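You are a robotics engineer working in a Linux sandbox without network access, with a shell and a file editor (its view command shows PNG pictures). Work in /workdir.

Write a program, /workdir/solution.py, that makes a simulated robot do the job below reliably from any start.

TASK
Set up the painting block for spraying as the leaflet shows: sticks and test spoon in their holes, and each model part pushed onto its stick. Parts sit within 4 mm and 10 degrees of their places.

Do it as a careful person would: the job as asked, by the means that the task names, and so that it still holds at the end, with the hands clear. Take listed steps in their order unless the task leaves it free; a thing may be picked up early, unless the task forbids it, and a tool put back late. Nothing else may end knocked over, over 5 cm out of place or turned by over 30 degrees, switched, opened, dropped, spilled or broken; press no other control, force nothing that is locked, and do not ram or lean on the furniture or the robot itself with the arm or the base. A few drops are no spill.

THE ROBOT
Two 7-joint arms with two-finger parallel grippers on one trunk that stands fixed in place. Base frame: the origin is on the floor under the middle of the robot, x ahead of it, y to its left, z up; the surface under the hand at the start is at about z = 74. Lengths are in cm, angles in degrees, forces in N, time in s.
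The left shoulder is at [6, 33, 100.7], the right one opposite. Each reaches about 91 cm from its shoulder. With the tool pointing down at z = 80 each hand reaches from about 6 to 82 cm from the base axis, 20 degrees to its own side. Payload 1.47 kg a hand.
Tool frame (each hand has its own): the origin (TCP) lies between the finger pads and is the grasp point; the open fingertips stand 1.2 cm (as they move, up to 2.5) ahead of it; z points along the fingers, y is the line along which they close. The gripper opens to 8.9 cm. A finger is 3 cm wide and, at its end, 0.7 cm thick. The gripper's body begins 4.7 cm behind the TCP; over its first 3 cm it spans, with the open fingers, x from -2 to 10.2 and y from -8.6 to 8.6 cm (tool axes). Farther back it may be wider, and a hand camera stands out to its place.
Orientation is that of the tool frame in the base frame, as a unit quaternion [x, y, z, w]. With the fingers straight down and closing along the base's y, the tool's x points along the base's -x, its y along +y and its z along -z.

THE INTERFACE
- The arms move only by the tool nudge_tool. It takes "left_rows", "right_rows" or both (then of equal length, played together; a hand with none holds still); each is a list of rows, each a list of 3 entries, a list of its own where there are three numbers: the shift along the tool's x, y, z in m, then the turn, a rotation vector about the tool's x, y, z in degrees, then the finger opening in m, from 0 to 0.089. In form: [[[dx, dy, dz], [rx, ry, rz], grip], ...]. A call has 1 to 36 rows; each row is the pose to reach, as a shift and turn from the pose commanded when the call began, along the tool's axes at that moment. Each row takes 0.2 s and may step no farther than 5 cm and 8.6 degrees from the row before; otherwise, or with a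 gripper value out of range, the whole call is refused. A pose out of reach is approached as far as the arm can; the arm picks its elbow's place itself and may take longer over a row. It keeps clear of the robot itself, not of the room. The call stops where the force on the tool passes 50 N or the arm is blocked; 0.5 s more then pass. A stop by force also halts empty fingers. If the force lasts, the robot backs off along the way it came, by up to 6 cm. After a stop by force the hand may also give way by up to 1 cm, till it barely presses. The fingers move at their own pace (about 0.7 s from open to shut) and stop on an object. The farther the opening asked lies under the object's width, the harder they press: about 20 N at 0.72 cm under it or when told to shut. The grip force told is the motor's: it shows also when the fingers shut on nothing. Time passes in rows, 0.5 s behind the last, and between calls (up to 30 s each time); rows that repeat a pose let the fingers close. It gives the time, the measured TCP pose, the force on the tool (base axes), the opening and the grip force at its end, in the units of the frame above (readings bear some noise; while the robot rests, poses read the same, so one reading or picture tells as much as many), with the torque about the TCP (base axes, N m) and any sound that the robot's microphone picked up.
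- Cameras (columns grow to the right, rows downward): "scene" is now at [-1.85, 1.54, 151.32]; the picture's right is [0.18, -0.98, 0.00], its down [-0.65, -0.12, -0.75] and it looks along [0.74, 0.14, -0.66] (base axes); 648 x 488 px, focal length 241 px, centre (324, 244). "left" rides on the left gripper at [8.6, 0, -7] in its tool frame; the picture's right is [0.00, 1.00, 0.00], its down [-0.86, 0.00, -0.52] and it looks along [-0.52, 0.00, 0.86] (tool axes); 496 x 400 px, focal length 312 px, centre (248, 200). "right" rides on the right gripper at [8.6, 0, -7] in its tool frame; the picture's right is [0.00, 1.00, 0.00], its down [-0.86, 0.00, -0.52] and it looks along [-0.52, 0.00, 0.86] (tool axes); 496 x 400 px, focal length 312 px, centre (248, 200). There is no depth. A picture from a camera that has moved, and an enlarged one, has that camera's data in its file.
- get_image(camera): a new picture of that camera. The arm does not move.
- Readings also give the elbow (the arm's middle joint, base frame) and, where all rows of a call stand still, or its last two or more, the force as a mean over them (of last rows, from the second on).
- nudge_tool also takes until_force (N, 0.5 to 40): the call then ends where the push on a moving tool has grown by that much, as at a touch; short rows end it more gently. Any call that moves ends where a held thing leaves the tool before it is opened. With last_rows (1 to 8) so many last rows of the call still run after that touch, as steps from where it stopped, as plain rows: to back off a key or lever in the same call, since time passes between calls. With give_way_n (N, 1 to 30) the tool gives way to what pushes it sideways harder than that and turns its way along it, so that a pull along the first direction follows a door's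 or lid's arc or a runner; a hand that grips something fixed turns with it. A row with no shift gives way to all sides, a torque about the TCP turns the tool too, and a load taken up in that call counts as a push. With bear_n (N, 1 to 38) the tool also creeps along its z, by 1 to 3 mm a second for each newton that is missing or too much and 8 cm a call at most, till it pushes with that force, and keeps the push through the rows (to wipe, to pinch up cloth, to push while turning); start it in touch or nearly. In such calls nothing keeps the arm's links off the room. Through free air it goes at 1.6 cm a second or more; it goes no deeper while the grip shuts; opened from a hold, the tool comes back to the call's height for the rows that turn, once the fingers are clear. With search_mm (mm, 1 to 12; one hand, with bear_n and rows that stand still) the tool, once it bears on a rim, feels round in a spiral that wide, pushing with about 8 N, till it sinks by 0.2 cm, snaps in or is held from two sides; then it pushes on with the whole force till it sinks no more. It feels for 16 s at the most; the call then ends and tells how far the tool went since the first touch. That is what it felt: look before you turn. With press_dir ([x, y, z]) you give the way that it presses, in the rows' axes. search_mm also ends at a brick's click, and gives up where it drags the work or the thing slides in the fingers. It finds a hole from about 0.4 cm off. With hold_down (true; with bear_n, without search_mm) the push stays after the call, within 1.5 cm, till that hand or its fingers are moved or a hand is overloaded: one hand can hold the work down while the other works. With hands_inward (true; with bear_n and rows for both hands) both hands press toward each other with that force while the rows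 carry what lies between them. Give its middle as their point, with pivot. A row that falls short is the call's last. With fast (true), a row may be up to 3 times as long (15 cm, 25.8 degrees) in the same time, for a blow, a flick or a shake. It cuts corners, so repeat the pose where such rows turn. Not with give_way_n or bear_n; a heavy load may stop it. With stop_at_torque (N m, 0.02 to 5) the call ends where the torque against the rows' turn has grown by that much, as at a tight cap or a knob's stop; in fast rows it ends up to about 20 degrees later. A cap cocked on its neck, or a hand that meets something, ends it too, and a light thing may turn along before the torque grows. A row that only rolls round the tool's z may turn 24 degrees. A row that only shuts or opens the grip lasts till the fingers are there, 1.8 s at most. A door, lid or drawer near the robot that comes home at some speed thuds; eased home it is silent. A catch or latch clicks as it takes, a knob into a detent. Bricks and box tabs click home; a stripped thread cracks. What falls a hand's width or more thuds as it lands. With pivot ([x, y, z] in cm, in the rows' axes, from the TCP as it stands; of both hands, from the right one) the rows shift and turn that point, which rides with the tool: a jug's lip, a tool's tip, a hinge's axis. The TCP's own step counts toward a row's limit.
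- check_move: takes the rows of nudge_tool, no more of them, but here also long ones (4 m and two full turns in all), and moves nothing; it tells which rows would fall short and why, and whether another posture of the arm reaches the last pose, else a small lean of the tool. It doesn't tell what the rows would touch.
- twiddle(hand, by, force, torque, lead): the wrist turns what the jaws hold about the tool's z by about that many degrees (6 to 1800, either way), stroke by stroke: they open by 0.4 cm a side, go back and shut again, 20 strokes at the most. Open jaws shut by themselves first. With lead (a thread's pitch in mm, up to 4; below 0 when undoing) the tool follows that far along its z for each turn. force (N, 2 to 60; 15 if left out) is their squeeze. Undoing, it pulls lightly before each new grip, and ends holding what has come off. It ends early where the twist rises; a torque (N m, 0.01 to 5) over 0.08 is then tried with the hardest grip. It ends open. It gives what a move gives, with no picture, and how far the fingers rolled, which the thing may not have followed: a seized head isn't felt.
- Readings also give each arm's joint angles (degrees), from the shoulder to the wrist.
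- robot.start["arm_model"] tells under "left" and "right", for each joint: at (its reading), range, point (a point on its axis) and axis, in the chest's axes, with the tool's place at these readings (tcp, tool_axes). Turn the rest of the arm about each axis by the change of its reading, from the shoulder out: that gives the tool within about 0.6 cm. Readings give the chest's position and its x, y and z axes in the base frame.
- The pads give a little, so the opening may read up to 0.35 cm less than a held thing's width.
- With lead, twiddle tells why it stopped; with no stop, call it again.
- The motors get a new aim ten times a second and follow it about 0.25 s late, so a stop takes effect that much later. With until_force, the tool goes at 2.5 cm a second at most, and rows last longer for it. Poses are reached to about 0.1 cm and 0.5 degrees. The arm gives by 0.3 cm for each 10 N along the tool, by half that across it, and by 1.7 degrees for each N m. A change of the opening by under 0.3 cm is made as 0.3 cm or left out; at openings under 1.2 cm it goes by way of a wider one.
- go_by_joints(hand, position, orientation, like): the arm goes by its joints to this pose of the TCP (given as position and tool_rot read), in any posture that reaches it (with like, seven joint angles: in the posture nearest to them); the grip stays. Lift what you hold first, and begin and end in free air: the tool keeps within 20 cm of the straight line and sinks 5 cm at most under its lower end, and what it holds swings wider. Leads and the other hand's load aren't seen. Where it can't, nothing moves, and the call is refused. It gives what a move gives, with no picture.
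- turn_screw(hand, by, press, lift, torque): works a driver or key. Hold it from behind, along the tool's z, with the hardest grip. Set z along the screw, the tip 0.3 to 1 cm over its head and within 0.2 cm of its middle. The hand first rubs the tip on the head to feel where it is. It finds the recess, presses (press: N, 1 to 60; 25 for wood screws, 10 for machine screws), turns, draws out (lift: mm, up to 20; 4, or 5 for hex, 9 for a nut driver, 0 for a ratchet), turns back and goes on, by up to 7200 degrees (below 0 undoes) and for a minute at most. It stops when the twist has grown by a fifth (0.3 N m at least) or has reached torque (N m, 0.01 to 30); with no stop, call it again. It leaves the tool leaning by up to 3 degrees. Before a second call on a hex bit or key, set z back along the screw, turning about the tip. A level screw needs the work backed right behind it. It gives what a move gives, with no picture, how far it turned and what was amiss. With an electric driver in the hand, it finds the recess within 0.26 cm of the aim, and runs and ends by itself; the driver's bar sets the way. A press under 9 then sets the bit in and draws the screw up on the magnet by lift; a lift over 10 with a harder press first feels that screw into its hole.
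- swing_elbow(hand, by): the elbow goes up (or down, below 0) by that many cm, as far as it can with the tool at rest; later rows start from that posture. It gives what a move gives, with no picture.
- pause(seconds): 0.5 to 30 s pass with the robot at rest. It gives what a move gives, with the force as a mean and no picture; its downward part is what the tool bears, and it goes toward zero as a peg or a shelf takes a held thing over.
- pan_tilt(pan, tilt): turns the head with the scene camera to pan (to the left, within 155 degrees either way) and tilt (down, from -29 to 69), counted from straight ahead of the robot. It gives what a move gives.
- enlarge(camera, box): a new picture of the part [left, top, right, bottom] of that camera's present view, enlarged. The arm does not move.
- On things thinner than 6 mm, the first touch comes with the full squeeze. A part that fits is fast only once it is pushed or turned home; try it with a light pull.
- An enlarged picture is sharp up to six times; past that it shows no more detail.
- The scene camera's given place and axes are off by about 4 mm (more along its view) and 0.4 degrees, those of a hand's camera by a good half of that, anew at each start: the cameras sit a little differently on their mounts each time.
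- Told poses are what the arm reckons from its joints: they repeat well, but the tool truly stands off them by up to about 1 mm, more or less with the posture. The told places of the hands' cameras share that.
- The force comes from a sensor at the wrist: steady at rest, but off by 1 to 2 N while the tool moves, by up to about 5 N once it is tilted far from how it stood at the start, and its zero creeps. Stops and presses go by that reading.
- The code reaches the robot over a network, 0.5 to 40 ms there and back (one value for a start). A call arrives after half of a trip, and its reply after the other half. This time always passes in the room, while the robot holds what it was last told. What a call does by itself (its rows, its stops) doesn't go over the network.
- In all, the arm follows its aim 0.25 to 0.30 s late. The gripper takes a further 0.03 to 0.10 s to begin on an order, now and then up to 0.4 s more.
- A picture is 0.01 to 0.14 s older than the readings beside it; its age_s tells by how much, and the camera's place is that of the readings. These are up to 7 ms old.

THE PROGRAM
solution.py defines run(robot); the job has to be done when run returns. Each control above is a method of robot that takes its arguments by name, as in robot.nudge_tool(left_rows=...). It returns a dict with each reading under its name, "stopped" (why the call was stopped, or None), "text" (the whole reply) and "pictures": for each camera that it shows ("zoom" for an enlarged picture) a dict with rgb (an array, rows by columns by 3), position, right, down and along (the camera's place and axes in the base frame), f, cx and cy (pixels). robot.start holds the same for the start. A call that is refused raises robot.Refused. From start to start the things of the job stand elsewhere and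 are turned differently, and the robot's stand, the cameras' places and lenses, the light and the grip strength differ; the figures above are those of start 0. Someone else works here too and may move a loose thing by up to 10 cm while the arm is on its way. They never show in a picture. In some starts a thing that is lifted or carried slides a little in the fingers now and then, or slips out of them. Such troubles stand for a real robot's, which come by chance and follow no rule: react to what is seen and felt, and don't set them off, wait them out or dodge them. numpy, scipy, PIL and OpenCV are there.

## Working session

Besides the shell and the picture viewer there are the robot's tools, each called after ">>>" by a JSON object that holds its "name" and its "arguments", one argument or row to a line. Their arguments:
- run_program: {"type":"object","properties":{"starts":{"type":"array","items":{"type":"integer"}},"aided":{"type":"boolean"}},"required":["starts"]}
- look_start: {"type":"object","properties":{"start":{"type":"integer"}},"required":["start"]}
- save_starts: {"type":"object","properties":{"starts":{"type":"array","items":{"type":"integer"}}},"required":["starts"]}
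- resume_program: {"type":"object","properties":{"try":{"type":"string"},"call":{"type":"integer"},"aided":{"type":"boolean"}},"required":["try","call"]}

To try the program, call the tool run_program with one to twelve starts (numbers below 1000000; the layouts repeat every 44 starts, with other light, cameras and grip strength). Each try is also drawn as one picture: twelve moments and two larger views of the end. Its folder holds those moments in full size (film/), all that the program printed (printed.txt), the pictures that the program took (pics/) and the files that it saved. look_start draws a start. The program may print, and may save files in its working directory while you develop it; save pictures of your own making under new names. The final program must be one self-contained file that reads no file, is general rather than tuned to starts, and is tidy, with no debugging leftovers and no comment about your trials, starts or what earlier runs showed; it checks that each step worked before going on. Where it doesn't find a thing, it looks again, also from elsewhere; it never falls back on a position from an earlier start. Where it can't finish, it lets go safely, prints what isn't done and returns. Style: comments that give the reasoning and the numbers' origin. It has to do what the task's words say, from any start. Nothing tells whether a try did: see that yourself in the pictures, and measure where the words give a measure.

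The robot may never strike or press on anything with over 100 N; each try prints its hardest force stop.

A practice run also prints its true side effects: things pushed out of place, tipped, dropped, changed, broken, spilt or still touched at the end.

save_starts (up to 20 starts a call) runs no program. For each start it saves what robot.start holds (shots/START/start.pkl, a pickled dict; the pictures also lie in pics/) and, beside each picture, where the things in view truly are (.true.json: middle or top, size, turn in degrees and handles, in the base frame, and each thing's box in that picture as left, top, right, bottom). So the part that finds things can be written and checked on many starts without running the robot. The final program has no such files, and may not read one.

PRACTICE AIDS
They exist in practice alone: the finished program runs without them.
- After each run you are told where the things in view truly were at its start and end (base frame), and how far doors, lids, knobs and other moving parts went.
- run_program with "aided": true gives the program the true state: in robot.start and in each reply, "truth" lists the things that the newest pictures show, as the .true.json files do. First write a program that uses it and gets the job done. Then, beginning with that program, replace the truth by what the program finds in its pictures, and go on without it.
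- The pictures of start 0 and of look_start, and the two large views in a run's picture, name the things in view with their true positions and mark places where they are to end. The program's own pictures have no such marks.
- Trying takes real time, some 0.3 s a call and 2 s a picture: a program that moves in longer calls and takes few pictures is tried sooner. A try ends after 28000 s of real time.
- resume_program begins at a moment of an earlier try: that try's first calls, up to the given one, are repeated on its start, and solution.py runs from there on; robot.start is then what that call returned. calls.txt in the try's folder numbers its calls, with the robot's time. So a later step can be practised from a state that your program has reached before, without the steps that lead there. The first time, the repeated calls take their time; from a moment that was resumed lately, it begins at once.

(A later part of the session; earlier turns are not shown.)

```bash
cd /workdir; cat dev/src/20_vision.py dev/src/30_find.py
```

```text
# ------------------------------------------------------------------ pictures

def ramp(value, low, high):
    return np.clip((value - low) / (high - low), 0, 1)


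def greyness(rg, gb):
    return ramp(np.hypot(rg, gb), .55, .35)


# How well a spot suits a colour, from 0 to 1, given log(R/G), log(G/B) and the log of how
# much brighter it is than the other side of the edge. Ratios don't depend on the exposure,
# and the ramps are wide enough for the cameras' colour casts.
TONES = {
    None: lambda rg, gb, step: 1 + 0 * rg,
    'red': lambda rg, gb, step: ramp(rg - np.maximum(gb, 0), .12, .3),
    'yellow': lambda rg, gb, step: ramp(gb - 1.5 * np.abs(rg), .05, .3),
    'wood': lambda rg, gb, step: ramp(rg + gb, 0, .15),
    'olive': lambda rg, gb, step: ramp(gb - rg, .08, .2) * ramp(gb, -.04, .06) * ramp(rg, -.55, -.35),
    'white': lambda rg, gb, step: greyness(rg, gb) * ramp(step, -.25, .2),
    'grey': lambda rg, gb, step: greyness(rg, gb),
    'dark': lambda rg, gb, step: ramp(step, 0, -.2),
}


class Camera:
    """A pinhole camera. `hiding` lists the (solids, pose) that may cover things from it."""

    def __init__(self, pose, f, centre, size, hiding=()):
        self.pose, self.f, self.hiding = pose, f, list(hiding)
        self.centre, self.size = np.asarray(centre, float), np.asarray(size)
        self.eye, self.axes = origin(pose), pose[:3, :3].T

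    def project(self, points):
        local = (points - self.eye) @ self.axes.T
        return self.centre + self.f * local[..., :2] / np.maximum(local[..., 2:], .5)

    def scale(self, point):
        """Pixels per cm at a point."""
        return self.f / max((point - self.eye) @ self.axes[2], .5)

    def on_plane(self, pixels, point, normal=Z):
        rays = (pixels - self.centre) / self.f @ self.axes[:2] + self.axes[2]
        return self.eye + rays * ((point - self.eye) @ normal / (rays @ normal))[..., None]

    def shows(self, pixels):
        return np.all((pixels >= 3) & (pixels <= self.size - 3), axis=-1)


class View(Camera):
    """A picture with the camera that took it."""

    def __init__(self, raw, pose, f, centre, hiding=()):
        super().__init__(pose, f, centre, raw.shape[1::-1], hiding)
        self.raw = raw
        self.rgb = cv2.GaussianBlur(raw.astype(np.float32), (0, 0), .7)

    @classmethod
    def of(cls, picture, mount=np.eye(4)):
        """`mount` leads from the camera's told pose to its true one."""
        pose = shift(picture['position'])
        pose[:3, :3] = np.transpose([picture['right'], picture['down'], picture['along']])
        return cls(np.ascontiguousarray(picture['rgb']), pose @ mount, picture['f'],
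                   (picture['cx'], picture['cy']))

    def shrunk(self, factor):
        if factor > .8:
            return self
        raw = cv2.resize(self.raw, None, fx=factor, fy=factor, interpolation=cv2.INTER_AREA)
        return View(raw, self.pose, self.f * factor, self.centre * factor, self.hiding)

    def sample(self, pixels):
        """The colours at a 2-d array of places in the picture (a pixel's middle is at +0.5)."""
        return cv2.remap(self.rgb, (pixels - .5).astype(np.float32), None, cv2.INTER_LINEAR,
                         borderMode=cv2.BORDER_REPLICATE)


def ratios(rgb):
    logs = np.log(rgb + 8)  # the offset keeps the grain of dark areas from counting as colour
    return logs[..., 0] - logs[..., 1], logs[..., 1] - logs[..., 2], logs.mean(-1)


def contrast(change, rgb):
    """The size of a change of colour. Hue counts more than brightness, which shading alters."""
    r, g, b = np.moveaxis(change, -1, 0)
    size = np.sqrt(((r + g + b) / 3) ** 2 + 3 * (r - g) ** 2 + 3 * (g - b) ** 2)
    return size / (rgb.mean(-1) + 40)


def covered(eye, points, bodies):
    """Which points lie behind or inside one of the (solids, pose), seen from the eye."""
    hidden = np.zeros(len(points), bool)
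    for solids, pose in bodies:
        back = inverse(pose)
        start, rays = apply(back, eye), (points - eye) @ back[:3, :3].T
        reach = length(rays)
        rays = rays / reach[:, None]
        for solid in solids:
            to_middle = solid.middle - start
            near = np.flatnonzero(to_middle @ to_middle - (rays @ to_middle) ** 2 < solid.radius ** 2)
            if len(near):
                # Clip each ray by the solid's faces, drawn in a little so that it can't hide itself.
                gap = solid.planes[:, :3] @ start + solid.planes[:, 3] + .004
                rate = rays[near] @ solid.planes[:, :3].T + 1e-9
                enter = np.where(rate < 0, -gap / rate, 0).max(1)
                leave = np.where(rate > 0, -gap / rate, np.inf).min(1)
                hidden[near] |= enter < np.minimum(leave, reach[near] - .05)
    return hidden


Outline = namedtuple('Outline', 'points pixels normals piece seen')


def outline(view, solids, pose):
    """Points along the visible outline of each solid, and the share of it that is in view."""
    points, normals, piece = [], [], []
    for index, solid in enumerate(solids):
        if solid.tone == 'mask':
            continue
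        corners = apply(pose, solid.points)
        pixels = view.project(corners)
        ring = cv2.convexHull(pixels.astype(np.float32), returnPoints=False)[:, 0]
        ring = np.append(ring, ring[0])
        sides = np.diff(pixels[ring], axis=0)
        run = np.append(0, np.cumsum(length(sides)))
        count = int(np.clip(4 * np.sqrt(run[-1]), 8, 120))  # small pieces get more than their share
        at = (np.arange(count) + .5) * run[-1] / count
        side = np.clip(np.searchsorted(run, at) - 1, 0, len(sides) - 1)
        size = length(sides[side])[:, None] + 1e-9
        part = (at - run[side])[:, None] / size
        points.append(corners[ring[side]] * (1 - part) + corners[ring[side + 1]] * part)
        normals.append(sides[side][:, ::-1] * [1, -1] / size)
        piece.append(np.full(count, index))
    points, normals, piece = map(np.concatenate, (points, normals, piece))
    pixels = view.project(points)
    outer = ~covered(view.eye, points, [(solids, pose)])
    keep = outer & view.shows(pixels) & ~covered(view.eye, points, view.hiding)
    return Outline(points[keep], pixels[keep], normals[keep], piece[keep],
                   keep.sum() / max(outer.sum(), 1))


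def support(view, solids, edge, moves=np.zeros((1, 2))):
    """For each move of an outline in the picture and each of its points: how clearly an edge
    runs there in the right direction with the right colour inside, from 0 to 1."""
    at = edge.pixels + moves[:, None]
    across, along = 1.6 * edge.normals, 1.6 * edge.normals[:, ::-1] * [1, -1]
    inner, outer = view.sample(at - across), view.sample(at + across)
    mean = (inner + outer) / 2
    clear = contrast(inner - outer, mean) - contrast(view.sample(at - along) - view.sample(at + along), mean)
    clear = np.maximum(clear, 0)
    result = clear / (clear + .08)  # .08 is a few times the grain
    rg, gb, light = ratios(inner)
    step = light - ratios(outer)[2]
    for index in np.unique(edge.piece):
        own = edge.piece == index
        result[:, own] *= TONES[solids[index].tone](rg[:, own], gb[:, own], step[:, own])
    return result


def score(view, solids, pose):
    """How well a picture bears out a thing at a pose; a thing mostly out of view counts less."""
    view = view.shrunk(20 / view.scale(origin(pose)))
    edge = outline(view, solids, pose)
    return support(view, solids, edge).mean() * ramp(edge.seen, .1, .4) if len(edge.points) else 0.0


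def search(view, solids, poses, reach, normal=Z, detail=12):
    """Slides each pose up to `reach` along a plane, in a picture of `detail` pixels per cm;
    returns the best score and its pose."""
    view = view.shrunk(detail / view.scale(apply(poses[0], solids[0].middle)))
    best = (0.0, poses[0])
    for pose in poses:
        edge = outline(view, solids, pose)
        if len(edge.points) > 10:
            middle = apply(pose, solids[0].middle)
            steps = int(np.ceil(reach * view.scale(middle) / 2))
            moves = 2.0 * np.mgrid[-steps:steps + 1, -steps:steps + 1].reshape(2, -1).T
            scores = support(view, solids, edge, moves).mean(1) * ramp(edge.seen, .1, .4)
            if scores.max() > best[0]:
                moved = view.on_plane(view.project(middle) + moves[scores.argmax()], middle, normal)
                best = (scores.max(), shift(moved - middle) @ pose)
    return best


def edge_offsets(view, solids, edge, reach):
    """How far along its normal the likeliest edge lies from each outline point, and its weight."""
    steps = np.arange(-np.ceil(reach) - 2.5, np.ceil(reach) + 2.6, .5)
    colours = view.sample(edge.pixels[:, None] + steps[:, None] * edge.normals[:, None])
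    inner, outer, steps = colours[:, :-8], colours[:, 8:], steps[4:-4]
    strength = contrast(colours[:, 3:-5] - colours[:, 5:-3], colours.mean(1, keepdims=True))
    before, after = np.roll(strength, 1, 1), np.roll(strength, -1, 1)
    weight = (strength >= before) * (strength > after) * strength ** 2 / (strength ** 2 + .05 ** 2)
    weight[:, [0, -1]] = 0
    rg, gb, light = ratios(inner)
    step = light - ratios(outer)[2]
    for index in np.unique(edge.piece):
        own = edge.piece == index
        weight[own] *= .15 + .85 * TONES[solids[index].tone](rg[own], gb[own], step[own])
    pick = np.arange(len(weight)), (weight * np.exp(-(steps / reach) ** 2)).argmax(1)
    bend = np.maximum(2 * strength - before - after, 1e-6)[pick]
    return steps[pick[1]] + np.clip(.25 * (after - before)[pick] / bend, -.25, .25), weight[pick]


def adjust(scenes, state, spread, reach):
    """Draws outlines onto the edges within `reach` of them by changing a vector of unknowns.

    A scene is (view, solids, function from the unknowns to the solids' pose); `spread` tells
    how far from zero each unknown is expected to be."""
    spread = np.maximum(spread, 1e-4)
    for narrowing in (1, 1, .6, .4, .25, .2):
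        matrix, pull = np.diag(spread ** -2.0), -state / spread ** 2
        for view, solids, posed in scenes:
            pose = posed(state)
            edge = outline(view, solids, pose)
            if len(edge.points) < 10:
                continue
            scale = view.scale(edge.points.mean(0))
            window = max(reach * narrowing * scale, 1.5)
            offsets, weight = edge_offsets(view, solids, edge, window)
            # An edge is good to half a pixel and a model to 0.2 mm, but neighbouring points
            # share their errors, so about five of them count as one.
            weight /= 5 * (.5 ** 2 + (.02 * scale) ** 2) * (1 + (2.5 * offsets / window) ** 2)
            own = apply(inverse(pose), edge.points)
            slopes = np.array([((view.project(apply(posed(state + step), own)) - edge.pixels)
                                * edge.normals).sum(1) / .01 for step in .01 * np.eye(len(state))])
            matrix += (slopes * weight) @ slopes.T
            pull += (slopes * weight) @ offsets
        state = state + np.linalg.solve(matrix, pull)
    return state


def fit(views, solids, pose, spread, frame=None, prior=None, reach=.3):
    """Refines a pose. `spread` is how far it may be from `prior`, along and about `frame`'s axes."""
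    prior = pose if prior is None else prior
    frame = shift(origin(prior)) if frame is None else frame
    rest = inverse(frame) @ prior
    change = inverse(frame) @ pose @ inverse(rest)

    def posed(state):
        return frame @ motion(state) @ rest

    scenes = [(view, solids, posed) for view in views]
    return posed(adjust(scenes, np.append(origin(change), rotvec(change)), spread, reach))


# ------------------------------------------------------------ finding things

ON_TABLE = (1, 1, .03, 0, 0, 10)  # spread for a thing that stands flat: it can only slide and turn
CELL = .2  # cell size of the maps of the table


def table_map(view, xs, ys, height=0.0):
    """The picture redrawn on a level plane: its points, their colours, and which are in view."""
    cells = np.mgrid[xs[0]:xs[1]:CELL, ys[0]:ys[1]:CELL]
    points = np.dstack([*cells, np.full(cells.shape[1:], TABLE + height)])
    pixels = view.project(points)
    return points, view.sample(pixels), view.shows(pixels)


def find_mat(view):
    """The middle of the blue cutting mat (36 x 60) that lies most nearly ahead of the robot."""
    points, rgb, shown = table_map(view, (15, 110), (-60, 80))
    rg, gb, _ = ratios(cv2.GaussianBlur(rgb, (0, 0), 1.5))
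    blue = (shown & (rg + gb < -.12) & (gb < -.05)).astype(np.uint8)
    blue = cv2.morphologyEx(blue, cv2.MORPH_OPEN, np.ones((7, 7)))
    count, labels, stats, _ = cv2.connectedComponentsWithStats(blue)
    mats = []
    for label in range(1, count):
        if stats[label, cv2.CC_STAT_AREA] * CELL ** 2 > 700:
            own = points[labels == label]
            # The near and the right edge are the ones that nothing tall hides.
            near, right = np.percentile(own[:, :2], 1, axis=0)
            mats.append(np.array([near + 17.7, right + 29.6, TABLE]))
    return min(mats, key=lambda middle: abs(middle[1]), default=None)


def find_pattern(view, mat, spots, height):
    """The pose on the mat at which a pattern of coloured spots, all at one height, fits best."""
    points, rgb, shown = table_map(view, mat[0] + np.array([-34, 38]), mat[1] + np.array([-44, 44]), height)
    maps = {}
    for tone in {tone for _, tone in spots}:
        suits = (TONES[tone](*ratios(rgb)) * shown).astype(np.float32)
        # A spot is more of its colour than its surroundings.
        maps[tone] = np.sqrt(np.maximum(cv2.GaussianBlur(suits, (0, 0), 2.5) - cv2.blur(suits, (21, 21)), 0))
    best = (-1, None)
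    for yaw in range(0, 360, 3):
        total = 0
        for at, tone in spots:
            cells = np.round(apply(turn(Z, yaw), [*at, 0])[:2] / CELL).astype(int)
            total = total + np.roll(maps[tone], -cells, (0, 1))
        if total.max() > best[0]:
            best = (total.max(), upright(*points.reshape(-1, 3)[total.argmax(), :2], TABLE, yaw))
    return best[1]


def find_block(view, mat):
    pose = fit([view], BLOCK, find_pattern(view, mat, RINGS[:8], BLOCK_TOP), ON_TABLE, reach=.5)
    return score(view, BLOCK, pose), pose


def find_stand(view, mat):
    collars = [(at, kind.solids[1].tone) for kind, at in STAND_HOLES[:8]]
    height = STAND_TOP - STAND_HOLE_DEPTH + TALL.solids[1].middle[2]
    pose = fit([view], STAND, find_pattern(view, mat, collars, height), ON_TABLE, reach=.5)
    return score(view, STAND, pose), pose


def find_leaflet(view, mat):
    """The leaflet stands along the far edge of the mat."""
    view = view.shrunk(3 / view.scale(mat))
    _, pose = search(view, LEAFLET, [shift(mat + 19 * X) @ turn(Z, a) for a in range(-8, 9)], 6)
    return fit([view], LEAFLET, pose, ON_TABLE, reach=1)


def odd_spots(view, xs, ys):
    """Places where something about as big as a part differs from the table around it."""
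    points, rgb, shown = table_map(view, xs, ys, 1.0)
    ground = cv2.medianBlur(rgb.astype(np.uint8), 45).astype(np.float32)
    odd = cv2.GaussianBlur((ramp(contrast(rgb - ground, ground), .1, .3) * shown).astype(np.float32), (0, 0), 4)
    free = ~covered(view.eye, points[::2, ::2].reshape(-1, 3), view.hiding)
    points, odd = points[::2, ::2].reshape(-1, 3), odd[::2, ::2].ravel() * free
    spots = []
    while odd.max() > .35 and len(spots) < 90:
        spots.append(points[odd.argmax()])
        odd[length(points - spots[-1]) < 2.4] = 0
    return spots


def find_loose(view, xs, ys, stances):
    """(score, kind, pose) of whatever on the table looks like a kind in one of its (kind, stance)."""
    found = []
    for spot in odd_spots(view, xs, ys):
        small = view.shrunk(8 / view.scale(spot))
        for kind, stance in stances:
            yaws = (0,) if kind.round and abs(stance[2, 2]) > .99 else range(0, 360, 15)
            rough, pose = search(small, kind.solids, [upright(*spot[:2], TABLE, yaw) @ stance for yaw in yaws], 2)
            if rough > .42:
                pose = fit([view], kind.solids, pose, ON_TABLE)
                found.append((score(view, kind.solids, pose), kind, pose))
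    return found


def find_mount(shots, block):
    """The true pose of a hand camera within its told one, and the block's pose.

    `shots` are (view, tool pose) with the open fingertips and the block in sight. The fingertips
    give the camera's place to a few tenths of a mm, the block from several sides its turn."""
    tips = open_fingertips()
    scenes, guesses = [], []
    for view, tool in shots:
        near = View(view.raw, view.pose, view.f, view.centre)
        depths = [shift(view.axes[2] * depth) @ tool for depth in np.arange(-1.1, 1.2, .1)]
        _, found = search(near, tips, depths, .8, view.axes[2], 30)
        guesses.append(view.axes @ (origin(found) - origin(tool)))
        scenes.append((near, tips, lambda state, view=view, tool=tool: as_told(view, state) @ tool))
    state = np.append(np.median(guesses, 0), np.zeros(9))
    first = as_told(shots[0][0], state)
    block = inverse(first) @ refind(shots[0][0], BLOCK, first @ block, 3)[1]
    for view, _ in shots:
        scenes.append((view, BLOCK, lambda state, view=view: as_told(view, state) @ block @ motion(state[6:])))
    state = adjust(scenes, state, (.3, .3, .5, .25, .25, .25, 1, 1, .1, 0, 0, 2), .25)
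    return inverse(motion(state)), block @ motion(state[6:])


def as_told(view, state):
    """How the room seems moved to a camera that is off its told pose by the first six unknowns."""
    return view.pose @ motion(state) @ inverse(view.pose)


def refind(view, solids, pose, reach):
    """The score and pose of a thing that stands flat within `reach` of where it was."""
    _, pose = search(view, solids, [pose], reach)
    pose = fit([view], solids, pose, ON_TABLE)
    return score(view, solids, pose), pose
```

```bash
cd /workdir; cat dev/src/40_room.py dev/src/50_arm.py dev/src/60_plan.py
```

```text
# ------------------------------------------------------------ room for a hand
# A hand comes and goes from above, so an obstacle is a column from the table up to its top.

def columns(bodies):
    """Columns round the (solids, pose): middle, direction, half length and width, corner radius, top."""
    rows = []
    for solids, pose in bodies:
        for solid in solids:
            points = apply(pose, solid.points)
            rounded, top = len(points) > 8, points[:, 2].max()
            for depth, lower in ((.5, 0), (99, .4)) if rounded else ((99, 0),):  # round things taper upward
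                middle, size, angle = cv2.minAreaRect(points[points[:, 2] > top - depth, :2].astype(np.float32))
                radius = rounded * min(size) / 2
                rows.append((*middle, np.radians(angle), size[0] / 2 - radius, size[1] / 2 - radius,
                             radius, top - lower))
    return rows


def beside(points, column):
    """The level distance of points from a column."""
    x, y, angle, half_a, half_b, radius, _ = column
    dx, dy = points[..., 0] - x, points[..., 1] - y
    a = np.abs(dx * np.cos(angle) + dy * np.sin(angle)) - half_a
    b = np.abs(dy * np.cos(angle) - dx * np.sin(angle)) - half_b
    return np.hypot(np.maximum(a, 0), np.maximum(b, 0)) - radius


def clearance(points, radii, obstacles, enough=2.0):
    """For each set of balls (sets by balls by 3), the least gap to the obstacles."""
    gaps = np.full(points.shape[:2], enough)
    bottoms = points[..., 2] - radii
    for column in obstacles:
        low = bottoms < column[6] + enough
        low &= np.abs(points[..., 1] - column[1]) < sum(column[3:6]) + enough + radii
        aside, over = beside(points[low], column), points[low][:, 2] - column[6]
        gap = np.hypot(np.maximum(aside, 0), np.maximum(over, 0)) - radii[low.nonzero()[1]]
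        gaps[low] = np.minimum(gaps[low], gap)
    return gaps.min(1)


def hand_solids(opening):
    return [box(*sides) for sides in finger_boxes(opening)]


def hand_balls(opening):
    """Balls over the hand's surface in the tool frame. Its bulk gets a margin, its fingers none."""
    points, radii = [], []
    for boxes, spacing, radius in ((finger_boxes(opening), .8, 0), (BODY_BOXES, 1.5, .3)):
        for sides in boxes:
            lines = [np.linspace(a, b, int(np.ceil((b - a) / spacing)) + 1) for a, b in sides]
            grid = np.array(list(itertools.product(*lines)))
            grid = grid[np.any((grid == grid.min(0)) | (grid == grid.max(0)), axis=1)]
            points.append(grid)
            radii.append(np.full(len(grid), float(radius)))
    return np.concatenate(points), np.concatenate(radii)


def spread_over(poses, points):
    """The points of a frame for each of many poses of it."""
    return points @ poses[:, :3, :3].transpose(0, 2, 1) + origin(poses)[:, None]


def leaflet_steps(pose):
    """A leaflet as a flight of steps, so that a hand may reach in before its slope."""
    return [box((x, x + 1), (-21, 21), (0, (x + 1) * np.sqrt(3))) for x in range(15)], pose


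def neighbouring_work(mat):
    """The paint rack kit on the right of the mat: bottles, the rack's base and steps, its leaflet."""
    kit = [box((-18, -1), (-70, -35.2), (0, 8.5)), box((-1, 18), (-70, -35.2), (0, 3))]
    kit += [box((x, x + 3), (-70, -36.5), (0, 7.5 + .55 * x)) for x in range(0, 18, 3)]
    return [(kit, shift(mat)), leaflet_steps(shift(mat + [19, -63, 0]))]


# ---------------------------------------------------------------------- arms

class Trouble(Exception):
    """A step did not work; the text says what was seen or felt."""


OVER_ALL = TABLE + 16  # the filled block is 14.3 high
ROW_SHIFT, ROW_TURN, MAX_ROWS = 4.5, 8.0, 36  # just inside the limits of nudge_tool


def take_picture(robot, name, mount, camera=None, point=None, span=None):
    """A whole picture or, given the camera's present view, `span` cm of it round a point, enlarged."""
    if camera is None:
        return View.of(robot.get_image(camera=name)['pictures'][name], mount)
    half = camera.size / 2 * np.clip(span * camera.scale(point) / camera.size[1], 1 / 6, 1)
    middle = np.clip(camera.project(point), half, camera.size - half)
    corners = [int(round(value)) for value in (*(middle - half), *(middle + half))]
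    return View.of(robot.enlarge(camera=name, box=corners)['pictures']['zoom'], mount)


class Arm:
    """One arm with its gripper and camera."""

    def __init__(self, robot, side):
        self.robot, self.side = robot, side
        self.mirror = 1 if side == 'right' else -1
        start, model = robot.start, robot.start['arm_model'][side]
        chest = shift(start['chest position'])
        chest[:3, :3] = np.transpose(start['chest axes'])
        self.zero = np.array(model['at'])
        self.pivots = apply(chest, model['point'])
        self.axes = np.array(model['axis']) @ chest[:3, :3].T
        self.axes /= length(self.axes)[:, None]
        self.zero_tool = shift(model['tcp'])
        self.zero_tool[:3, :3] = np.transpose(model['tool_axes'])
        self.zero_tool = chest @ self.zero_tool
        self.mount = np.eye(4)
        self.opening = start[side + '_gripper_width']
        self.load = self.grip = None  # the thing held, and its pose in the tool frame
        self.parked = False
        self.note(start)

    def note(self, reply):
        self.pose = shift(reply[self.side + '_position'])
        self.pose[:3, :3] = Rotation.from_quat(reply[self.side + '_tool_rot']).as_matrix()
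        self.joints = np.array(reply[self.side + '_joint angles'])
        self.width = reply[self.side + '_gripper_width']
        self.force = np.array(reply[self.side + '_force'])
        return reply

    # Kinematics

    def forward(self, joints):
        """Tool poses, joint axes and points on them, for rows of joint angles."""
        moved, axes, pivots = shift(np.zeros((len(joints), 3))), [], []
        for axis, pivot, angles in zip(self.axes, self.pivots, (joints - self.zero).T):
            axes.append(moved[:, :3, :3] @ axis)
            pivots.append(moved[:, :3, :3] @ pivot + origin(moved))
            moved = moved @ shift(pivot) @ turn(axis, angles) @ shift(-pivot)
        return moved @ self.zero_tool, np.stack(axes, 1), np.stack(pivots, 1)

    def solve(self, poses):
        """Joint angles for tool poses with the elbow straight up (joint 3 at zero), and the miss."""
        wrist = origin(poses) - 25 * poses[:, :3, 2] - self.pivots[0]
        joints = np.tile([0.0, 20, 0, 80, 0, 70, 0], (len(poses), 1))
        joints[:, 0] = self.mirror * np.degrees(np.arctan2(wrist[:, 1], wrist[:, 0]))
        left = inverse(self.forward(joints)[0]) @ poses
        joints[:, 6] = self.mirror * np.degrees(
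            np.arctan2(left[:, 1, 0] - left[:, 0, 1], left[:, 0, 0] + left[:, 1, 1]))
        for _ in range(22):  # damped least squares, in which a radian counts as 30 cm
            tool, axes, pivots = self.forward(joints)
            miss = np.hstack([origin(poses) - origin(tool), 30 * np.radians(rotvec(poses @ inverse(tool)))])
            slopes = np.concatenate([np.cross(axes, origin(tool)[:, None] - pivots), 30 * axes], 2)
            slopes[:, 2] = 0
            step = slopes @ np.linalg.solve(slopes.transpose(0, 2, 1) @ slopes + 4 * np.eye(6), miss[..., None])
            step = np.degrees(step[..., 0])
            joints += step / np.maximum(1, np.abs(step).max(1, keepdims=True) / 20)
            joints[:, 6] = wrap(joints[:, 6])
        return joints, length(miss)

    def strain(self, joints, miss):
        """A cost that grows toward a stretched elbow (joint 4), a straight or folded wrist (6)
        and the end of the wrist's roll (7), and is infinite close to them."""
        elbow, wrist, roll = joints[:, 3], joints[:, 5], np.abs(joints[:, 6])
        nearness = np.array([ramp(elbow, 62, 44), ramp(elbow, 145, 165), ramp(wrist, 30, 10),
                             ramp(wrist, 110, 135), ramp(roll, 110, 160)])
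        return np.where((miss < .1) & (nearness.max(0) < 1), 3 * (nearness ** 2).sum(0), np.inf)

    def effort(self, poses, opening, obstacles):
        """The cost of holding the tool at each pose: strain, and want of room for hand and wrist."""
        joints, miss = self.solve(poses)
        cost = self.strain(joints, miss)
        able = np.isfinite(cost)
        if able.any():
            points, radii = hand_balls(opening)
            pivots = self.forward(joints[able])[2]
            elbow, wrist, flange = pivots[:, 3], pivots[:, 5], pivots[:, 6]
            behind = flange - 9 * poses[able, :3, 2]
            links = np.stack([flange, behind, wrist, .75 * wrist + .25 * elbow, (wrist + elbow) / 2], 1)
            points = np.concatenate([spread_over(poses[able], points), links], 1)
            radii = np.append(radii, [5.5, 6.5, 7, 7, 7])
            gap = clearance(points, radii, obstacles)
            gap = np.minimum(gap, (points[..., 2] - radii - TABLE)[:, radii > 0].min(1))
            cost[able] += np.where(gap > .25, 8 * ramp(gap, 1.3, .25) ** 2 + ramp(gap, 2, 1) / 2, np.inf)
        return cost

    # Moving

    def play(self, poses, until_force=None):
        """One row for each pose; returns whether a touch or a block stopped the arm."""
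        options = {'until_force': until_force} if until_force else {}
        while len(poses):
            steps = inverse(self.pose) @ poses[:MAX_ROWS]
            turns = rotvec(steps)
            count = max(1, int(np.cumprod(length(turns) < 150).sum()))  # rotation vectors jump at 180
            rows = [[(origin(step) / 100).tolist(), vector.tolist(), float(self.opening) / 100]
                    for step, vector in zip(steps[:count], turns)]
            if self.note(self.robot.nudge_tool(**{self.side + '_rows': rows}, **options))['stopped']:
                return True
            poses = poses[count:]
        return False

    def line(self, target, pace=ROW_SHIFT, until_force=None):
        """Straight to a pose at `pace` cm a row; returns whether it was stopped."""
        way, vector = origin(target) - origin(self.pose), rotvec(inverse(self.pose) @ target)
        count = int(max(length(way) / pace, length(vector) / ROW_TURN)) + 1
        parts = np.arange(1, count + 1) / count
        return self.play(shift(parts[:, None] * way) @ self.pose @ turn(vector, parts), until_force)

    def reach(self, target, pace=ROW_SHIFT, until_force=None):
        """Like line, through what should be free air."""
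        if self.line(target, pace, until_force):
            raise Trouble(f'the {self.side} hand met something')
        self.expect(target)

    def expect(self, target):
        if length(origin(self.pose) - origin(target)) > .6 or length(rotvec(inverse(self.pose) @ target)) > 3:
            raise Trouble(f'the {self.side} arm fell short of its aim')

    def set_fingers(self, opening):
        self.opening = opening
        self.play(np.array([self.pose] * 2))

    def outer_points(self):
        """The hand and its load as points in the tool frame."""
        points = hand_balls(max(self.opening, self.width))[0]
        if self.load:
            points = np.vstack([points] + [apply(self.grip, solid.points) for solid in self.load.kind.solids])
        return points

    def overhead(self, pose):
        """The pose raised until hand and load are over all the work. The arm's reach is shorter
        up there, so the tool leans outward as far as that needs."""
        axis = np.cross(origin(pose) - self.pivots[0], Z)
        leans = np.arange(0, 22, 3)
        poses = shift(origin(pose)) @ turn(axis / length(axis), leans) @ shift(-origin(pose)) @ pose
        poses[:, 2, 3] += np.maximum(0, OVER_ALL - spread_over(poses, self.outer_points())[..., 2].min(1))
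        return poses[np.argmin(self.strain(*self.solve(poses)) + leans / 3)]

    def rise(self):
        target = self.overhead(self.pose)
        if target[2, 3] > self.pose[2, 3] + .5:
            self.line(target, 2.0)

    def by_joints(self, target):
        self.note(self.robot.go_by_joints(
            hand=self.side, position=origin(target).tolist(),
            orientation=Rotation.from_matrix(target[:3, :3]).as_quat().tolist(),
            like=np.clip(self.solve(target[None])[0][0], -174, 174).tolist()))

    def travel(self, target, obstacles):
        """To a pose over the work. Blending the joint angles turns the wrist the way that it can go;
        the path is raised wherever it would sag or pass a leaflet."""
        self.rise()
        self.parked = False
        first, last = self.solve(np.array([self.pose, target]))[0]
        parts = np.linspace(0, 1, 241)
        path = self.forward(first + parts[:, None] * (last - first))[0]
        points = spread_over(path, self.outer_points())
        lift = OVER_ALL - points[..., 2].min(1)
        for column in obstacles:
            if column[6] > OVER_ALL - 2:
                lift = np.maximum(lift, ((beside(points, column) < 1) * (column[6] + 1.5 - points[..., 2])).max(1))
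        lift = (lift - 60 * np.abs(parts - parts[:, None])).max(1)  # ramps, no steps
        path[:, 2, 3] += np.clip(lift, 0, 150 * np.minimum(parts, 1 - parts))
        path[-1] = target
        rows = [self.pose]
        for pose, following in zip(path, path[1:]):
            step = inverse(rows[-1]) @ following
            if length(origin(step)) > ROW_SHIFT or length(rotvec(step)) > ROW_TURN - .5:
                rows.append(pose)
        if self.play(np.array(rows[1:] + [target] * 2)):
            raise Trouble(f'the {self.side} arm was stopped on its way')
        if np.abs(self.joints - last).max() > 25:  # the robot has let the elbow swing out
            self.by_joints(target)
        self.expect(target)

    def park(self, obstacles=None):
        """Out to its own side, clear of the other arm and of the head camera's view of the mat."""
        target = upright(35, -50, 110, 150) @ DOWN if self.side == 'right' else upright(30, 65, 110, 230) @ DOWN
        if obstacles is None:
            self.rise()
            self.by_joints(target)
        elif not self.parked:
            self.travel(target, obstacles)
        self.parked = True

    # Looking

    def camera(self, pose, hiding):
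        """The hand camera as it would be with the tool at a pose."""
        own = [(hand_solids(self.width), pose)]
        if self.load:
            own.append((self.load.kind.solids, pose @ self.grip))
        return Camera(pose @ HAND_CAMERA @ self.mount, 312.5, (248, 200), (496, 400), own + list(hiding))

    def look(self, hiding, point=None, span=None):
        camera = self.camera(self.pose, hiding)
        view = take_picture(self.robot, self.side, self.mount, None if point is None else camera, point, span)
        view.hiding = camera.hiding
        return view

    def viewpoints(self, point, distance, obstacles):
        """Tool poses from which the camera faces a point, with their cost; steep views are cheap."""
        aims = np.array([turn(Z, heading) @ turn(Y, slant) @ DOWN @ turn(Z, roll)
                         for slant in (8, 25, 42) for heading in range(0, 360, 45) for roll in range(0, 360, 30)])
        poses = shift(point) @ aims @ shift(-distance * Z) @ inverse(HAND_CAMERA)
        cost = self.effort(poses, WIDE, obstacles) + 8 * (1 + aims[:, 2, 2]) + 2 * (1 + poses[:, 2, 2])
        able = np.isfinite(cost) & (spread_over(poses, hand_balls(WIDE)[0])[..., 2].min(1) > OVER_ALL)
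        return poses[able], cost[able]


# ------------------------------------------------------------------ planning

PICK_SLACK, RELEASE_SLACK = 1.4, 1.0  # how much wider than a thing the fingers open
STRAIGHT_LIFT = 3.8  # a stick is out of the deepest hole, with 1 cm to spare

# pick, place: tool poses; grip: the thing's pose in the tool frame
Plan = namedtuple('Plan', 'cost arm pick place grip width')
NO_PLAN = Plan(np.inf, *[None] * 5)


def grasp(point, floor, attitude, width, across):
    """The tool pose that, turned as `attitude`, has a point `across` from the middle of its pads
    and their lowest corner at the height `floor`; None if the pads then miss the point."""
    slope = -attitude[2, :3]  # how steeply each of the tool's axes points down
    drop = (PAD_CORNER * np.hypot(slope[0], slope[2]) + abs(slope[0]) * (PAD_HALF - PAD_CORNER)
            - slope[0] * across + abs(slope[1]) * ((width + PICK_SLACK) / 2 + PAD_THICK))
    along = TIP - PAD_CORNER - (point[2] - floor - drop) / slope[2]
    tool = shift(point - origin(attitude)) @ attitude @ shift([-across, 0, -along])
    return tool if along < TIP - .15 else None


def grips(kind, pose, edgewise):
    """The ways to hold a thing where it is: their cost, and its pose in the tool frame."""
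    standing = lean_of(pose) < 20
    if not kind.round:
        spins = (90, 270) if edgewise else (0, 180)
    elif standing:
        spins = (0,)
    else:  # the fingers have to close level
        spins = np.degrees(np.arctan2(pose[2, 1], pose[2, 0])) + np.array([0, 180])
    rolls = (0, -6, 6, -11, 11) if kind is TANK else (0,)
    tilts = (-56, -48, -40, -32, -26, -20, -15, -10, -5, 0, 5, 10, 16, 24, 32, 40)
    # The short sticks and the spoon go in between taller things. Held higher up, or near an edge
    # of the pads, they leave more room.
    cramped = standing and kind in (SHORT, SPOON)
    spare = kind.height - kind.floor - 1.55
    for spin, tilt, roll in itertools.product(spins, tilts if standing else range(-176, 180, 8), rolls):
        attitude = pose @ turn(Z, spin) @ turn(X, roll) @ turn(Y, -tilt) @ DOWN
        if attitude[2, 2] > -.53:
            continue
        natural = (PAD_HALF - PAD_CORNER) * np.clip(-attitude[2, 0] / .57, -1, 1)  # the lower corner
        variants = itertools.product((natural, -1, 1), (0, spare / 2, spare)) if cramped else [(natural, 0)]
        for across, higher in variants:
            floor = pose[2, 3] + kind.floor + higher if standing else TABLE + .12
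            hold = kind.hold if edgewise else kind.hold + higher / 2
            tool = grasp(apply(pose, hold * Z), floor, attitude, kind.width, across)
            if tool is not None:
                cost = (tilt / 24) ** 2 + (roll / 6) ** 2 + abs(across - natural) + 2 * higher + 3 * edgewise
                yield cost, inverse(tool) @ pose


def best_spins(arm, kind, pose, held, opening, obstacles):
    """For each grip, the cheapest tool pose that has the thing at `pose`, and its cost.
    A round thing that stands may be turned at will."""
    spins = turn(Z, np.arange(0, 360, 10) if kind.round and lean_of(pose) < 20 else np.zeros(1))
    tools = (pose @ spins @ inverse(held)[:, None]).reshape(-1, 4, 4)
    cost = arm.effort(tools, opening, obstacles)
    able = np.isfinite(cost)
    if able.any():
        cost[able] += arm.strain(*arm.solve(shift(STRAIGHT_LIFT * Z) @ tools[able]))
    cost = cost.reshape(len(held), -1)
    return tools.reshape(len(held), -1, 4, 4)[np.arange(len(held)), cost.argmin(1)], cost.min(1)


def plan_move(arms, kind, source, goal, obstacles):
    """The cheapest way for one hand to take a thing from one pose to another."""
    batches = []
    for edgewise in (False, True) if kind is SPOON else (False,):
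        options = sorted(grips(kind, source, edgewise), key=lambda option: option[0])
        size = 8 if kind.round else 100
        for arm, first in itertools.product(arms, range(0, len(options), size)):
            cost, held = map(np.array, zip(*options[first:first + size]))
            batches.append((cost + arm.parked / 2, held, arm, BOWL_WIDTH if edgewise else kind.width))
    best = NO_PLAN
    for cost, held, arm, width in sorted(batches, key=lambda batch: batch[0][0]):
        if cost[0] >= best.cost:
            break
        picks, pick_cost = best_spins(arm, kind, source, held, width + PICK_SLACK, obstacles)
        able = cost + pick_cost < best.cost
        if able.any():
            places, place_cost = best_spins(arm, kind, goal, held[able], width + RELEASE_SLACK, obstacles)
            total = (cost + pick_cost)[able] + place_cost
            i = total.argmin()
            if total[i] < best.cost:
                best = Plan(total[i], arm, picks[able][i], places[i], held[able][i], width)
    return best
```

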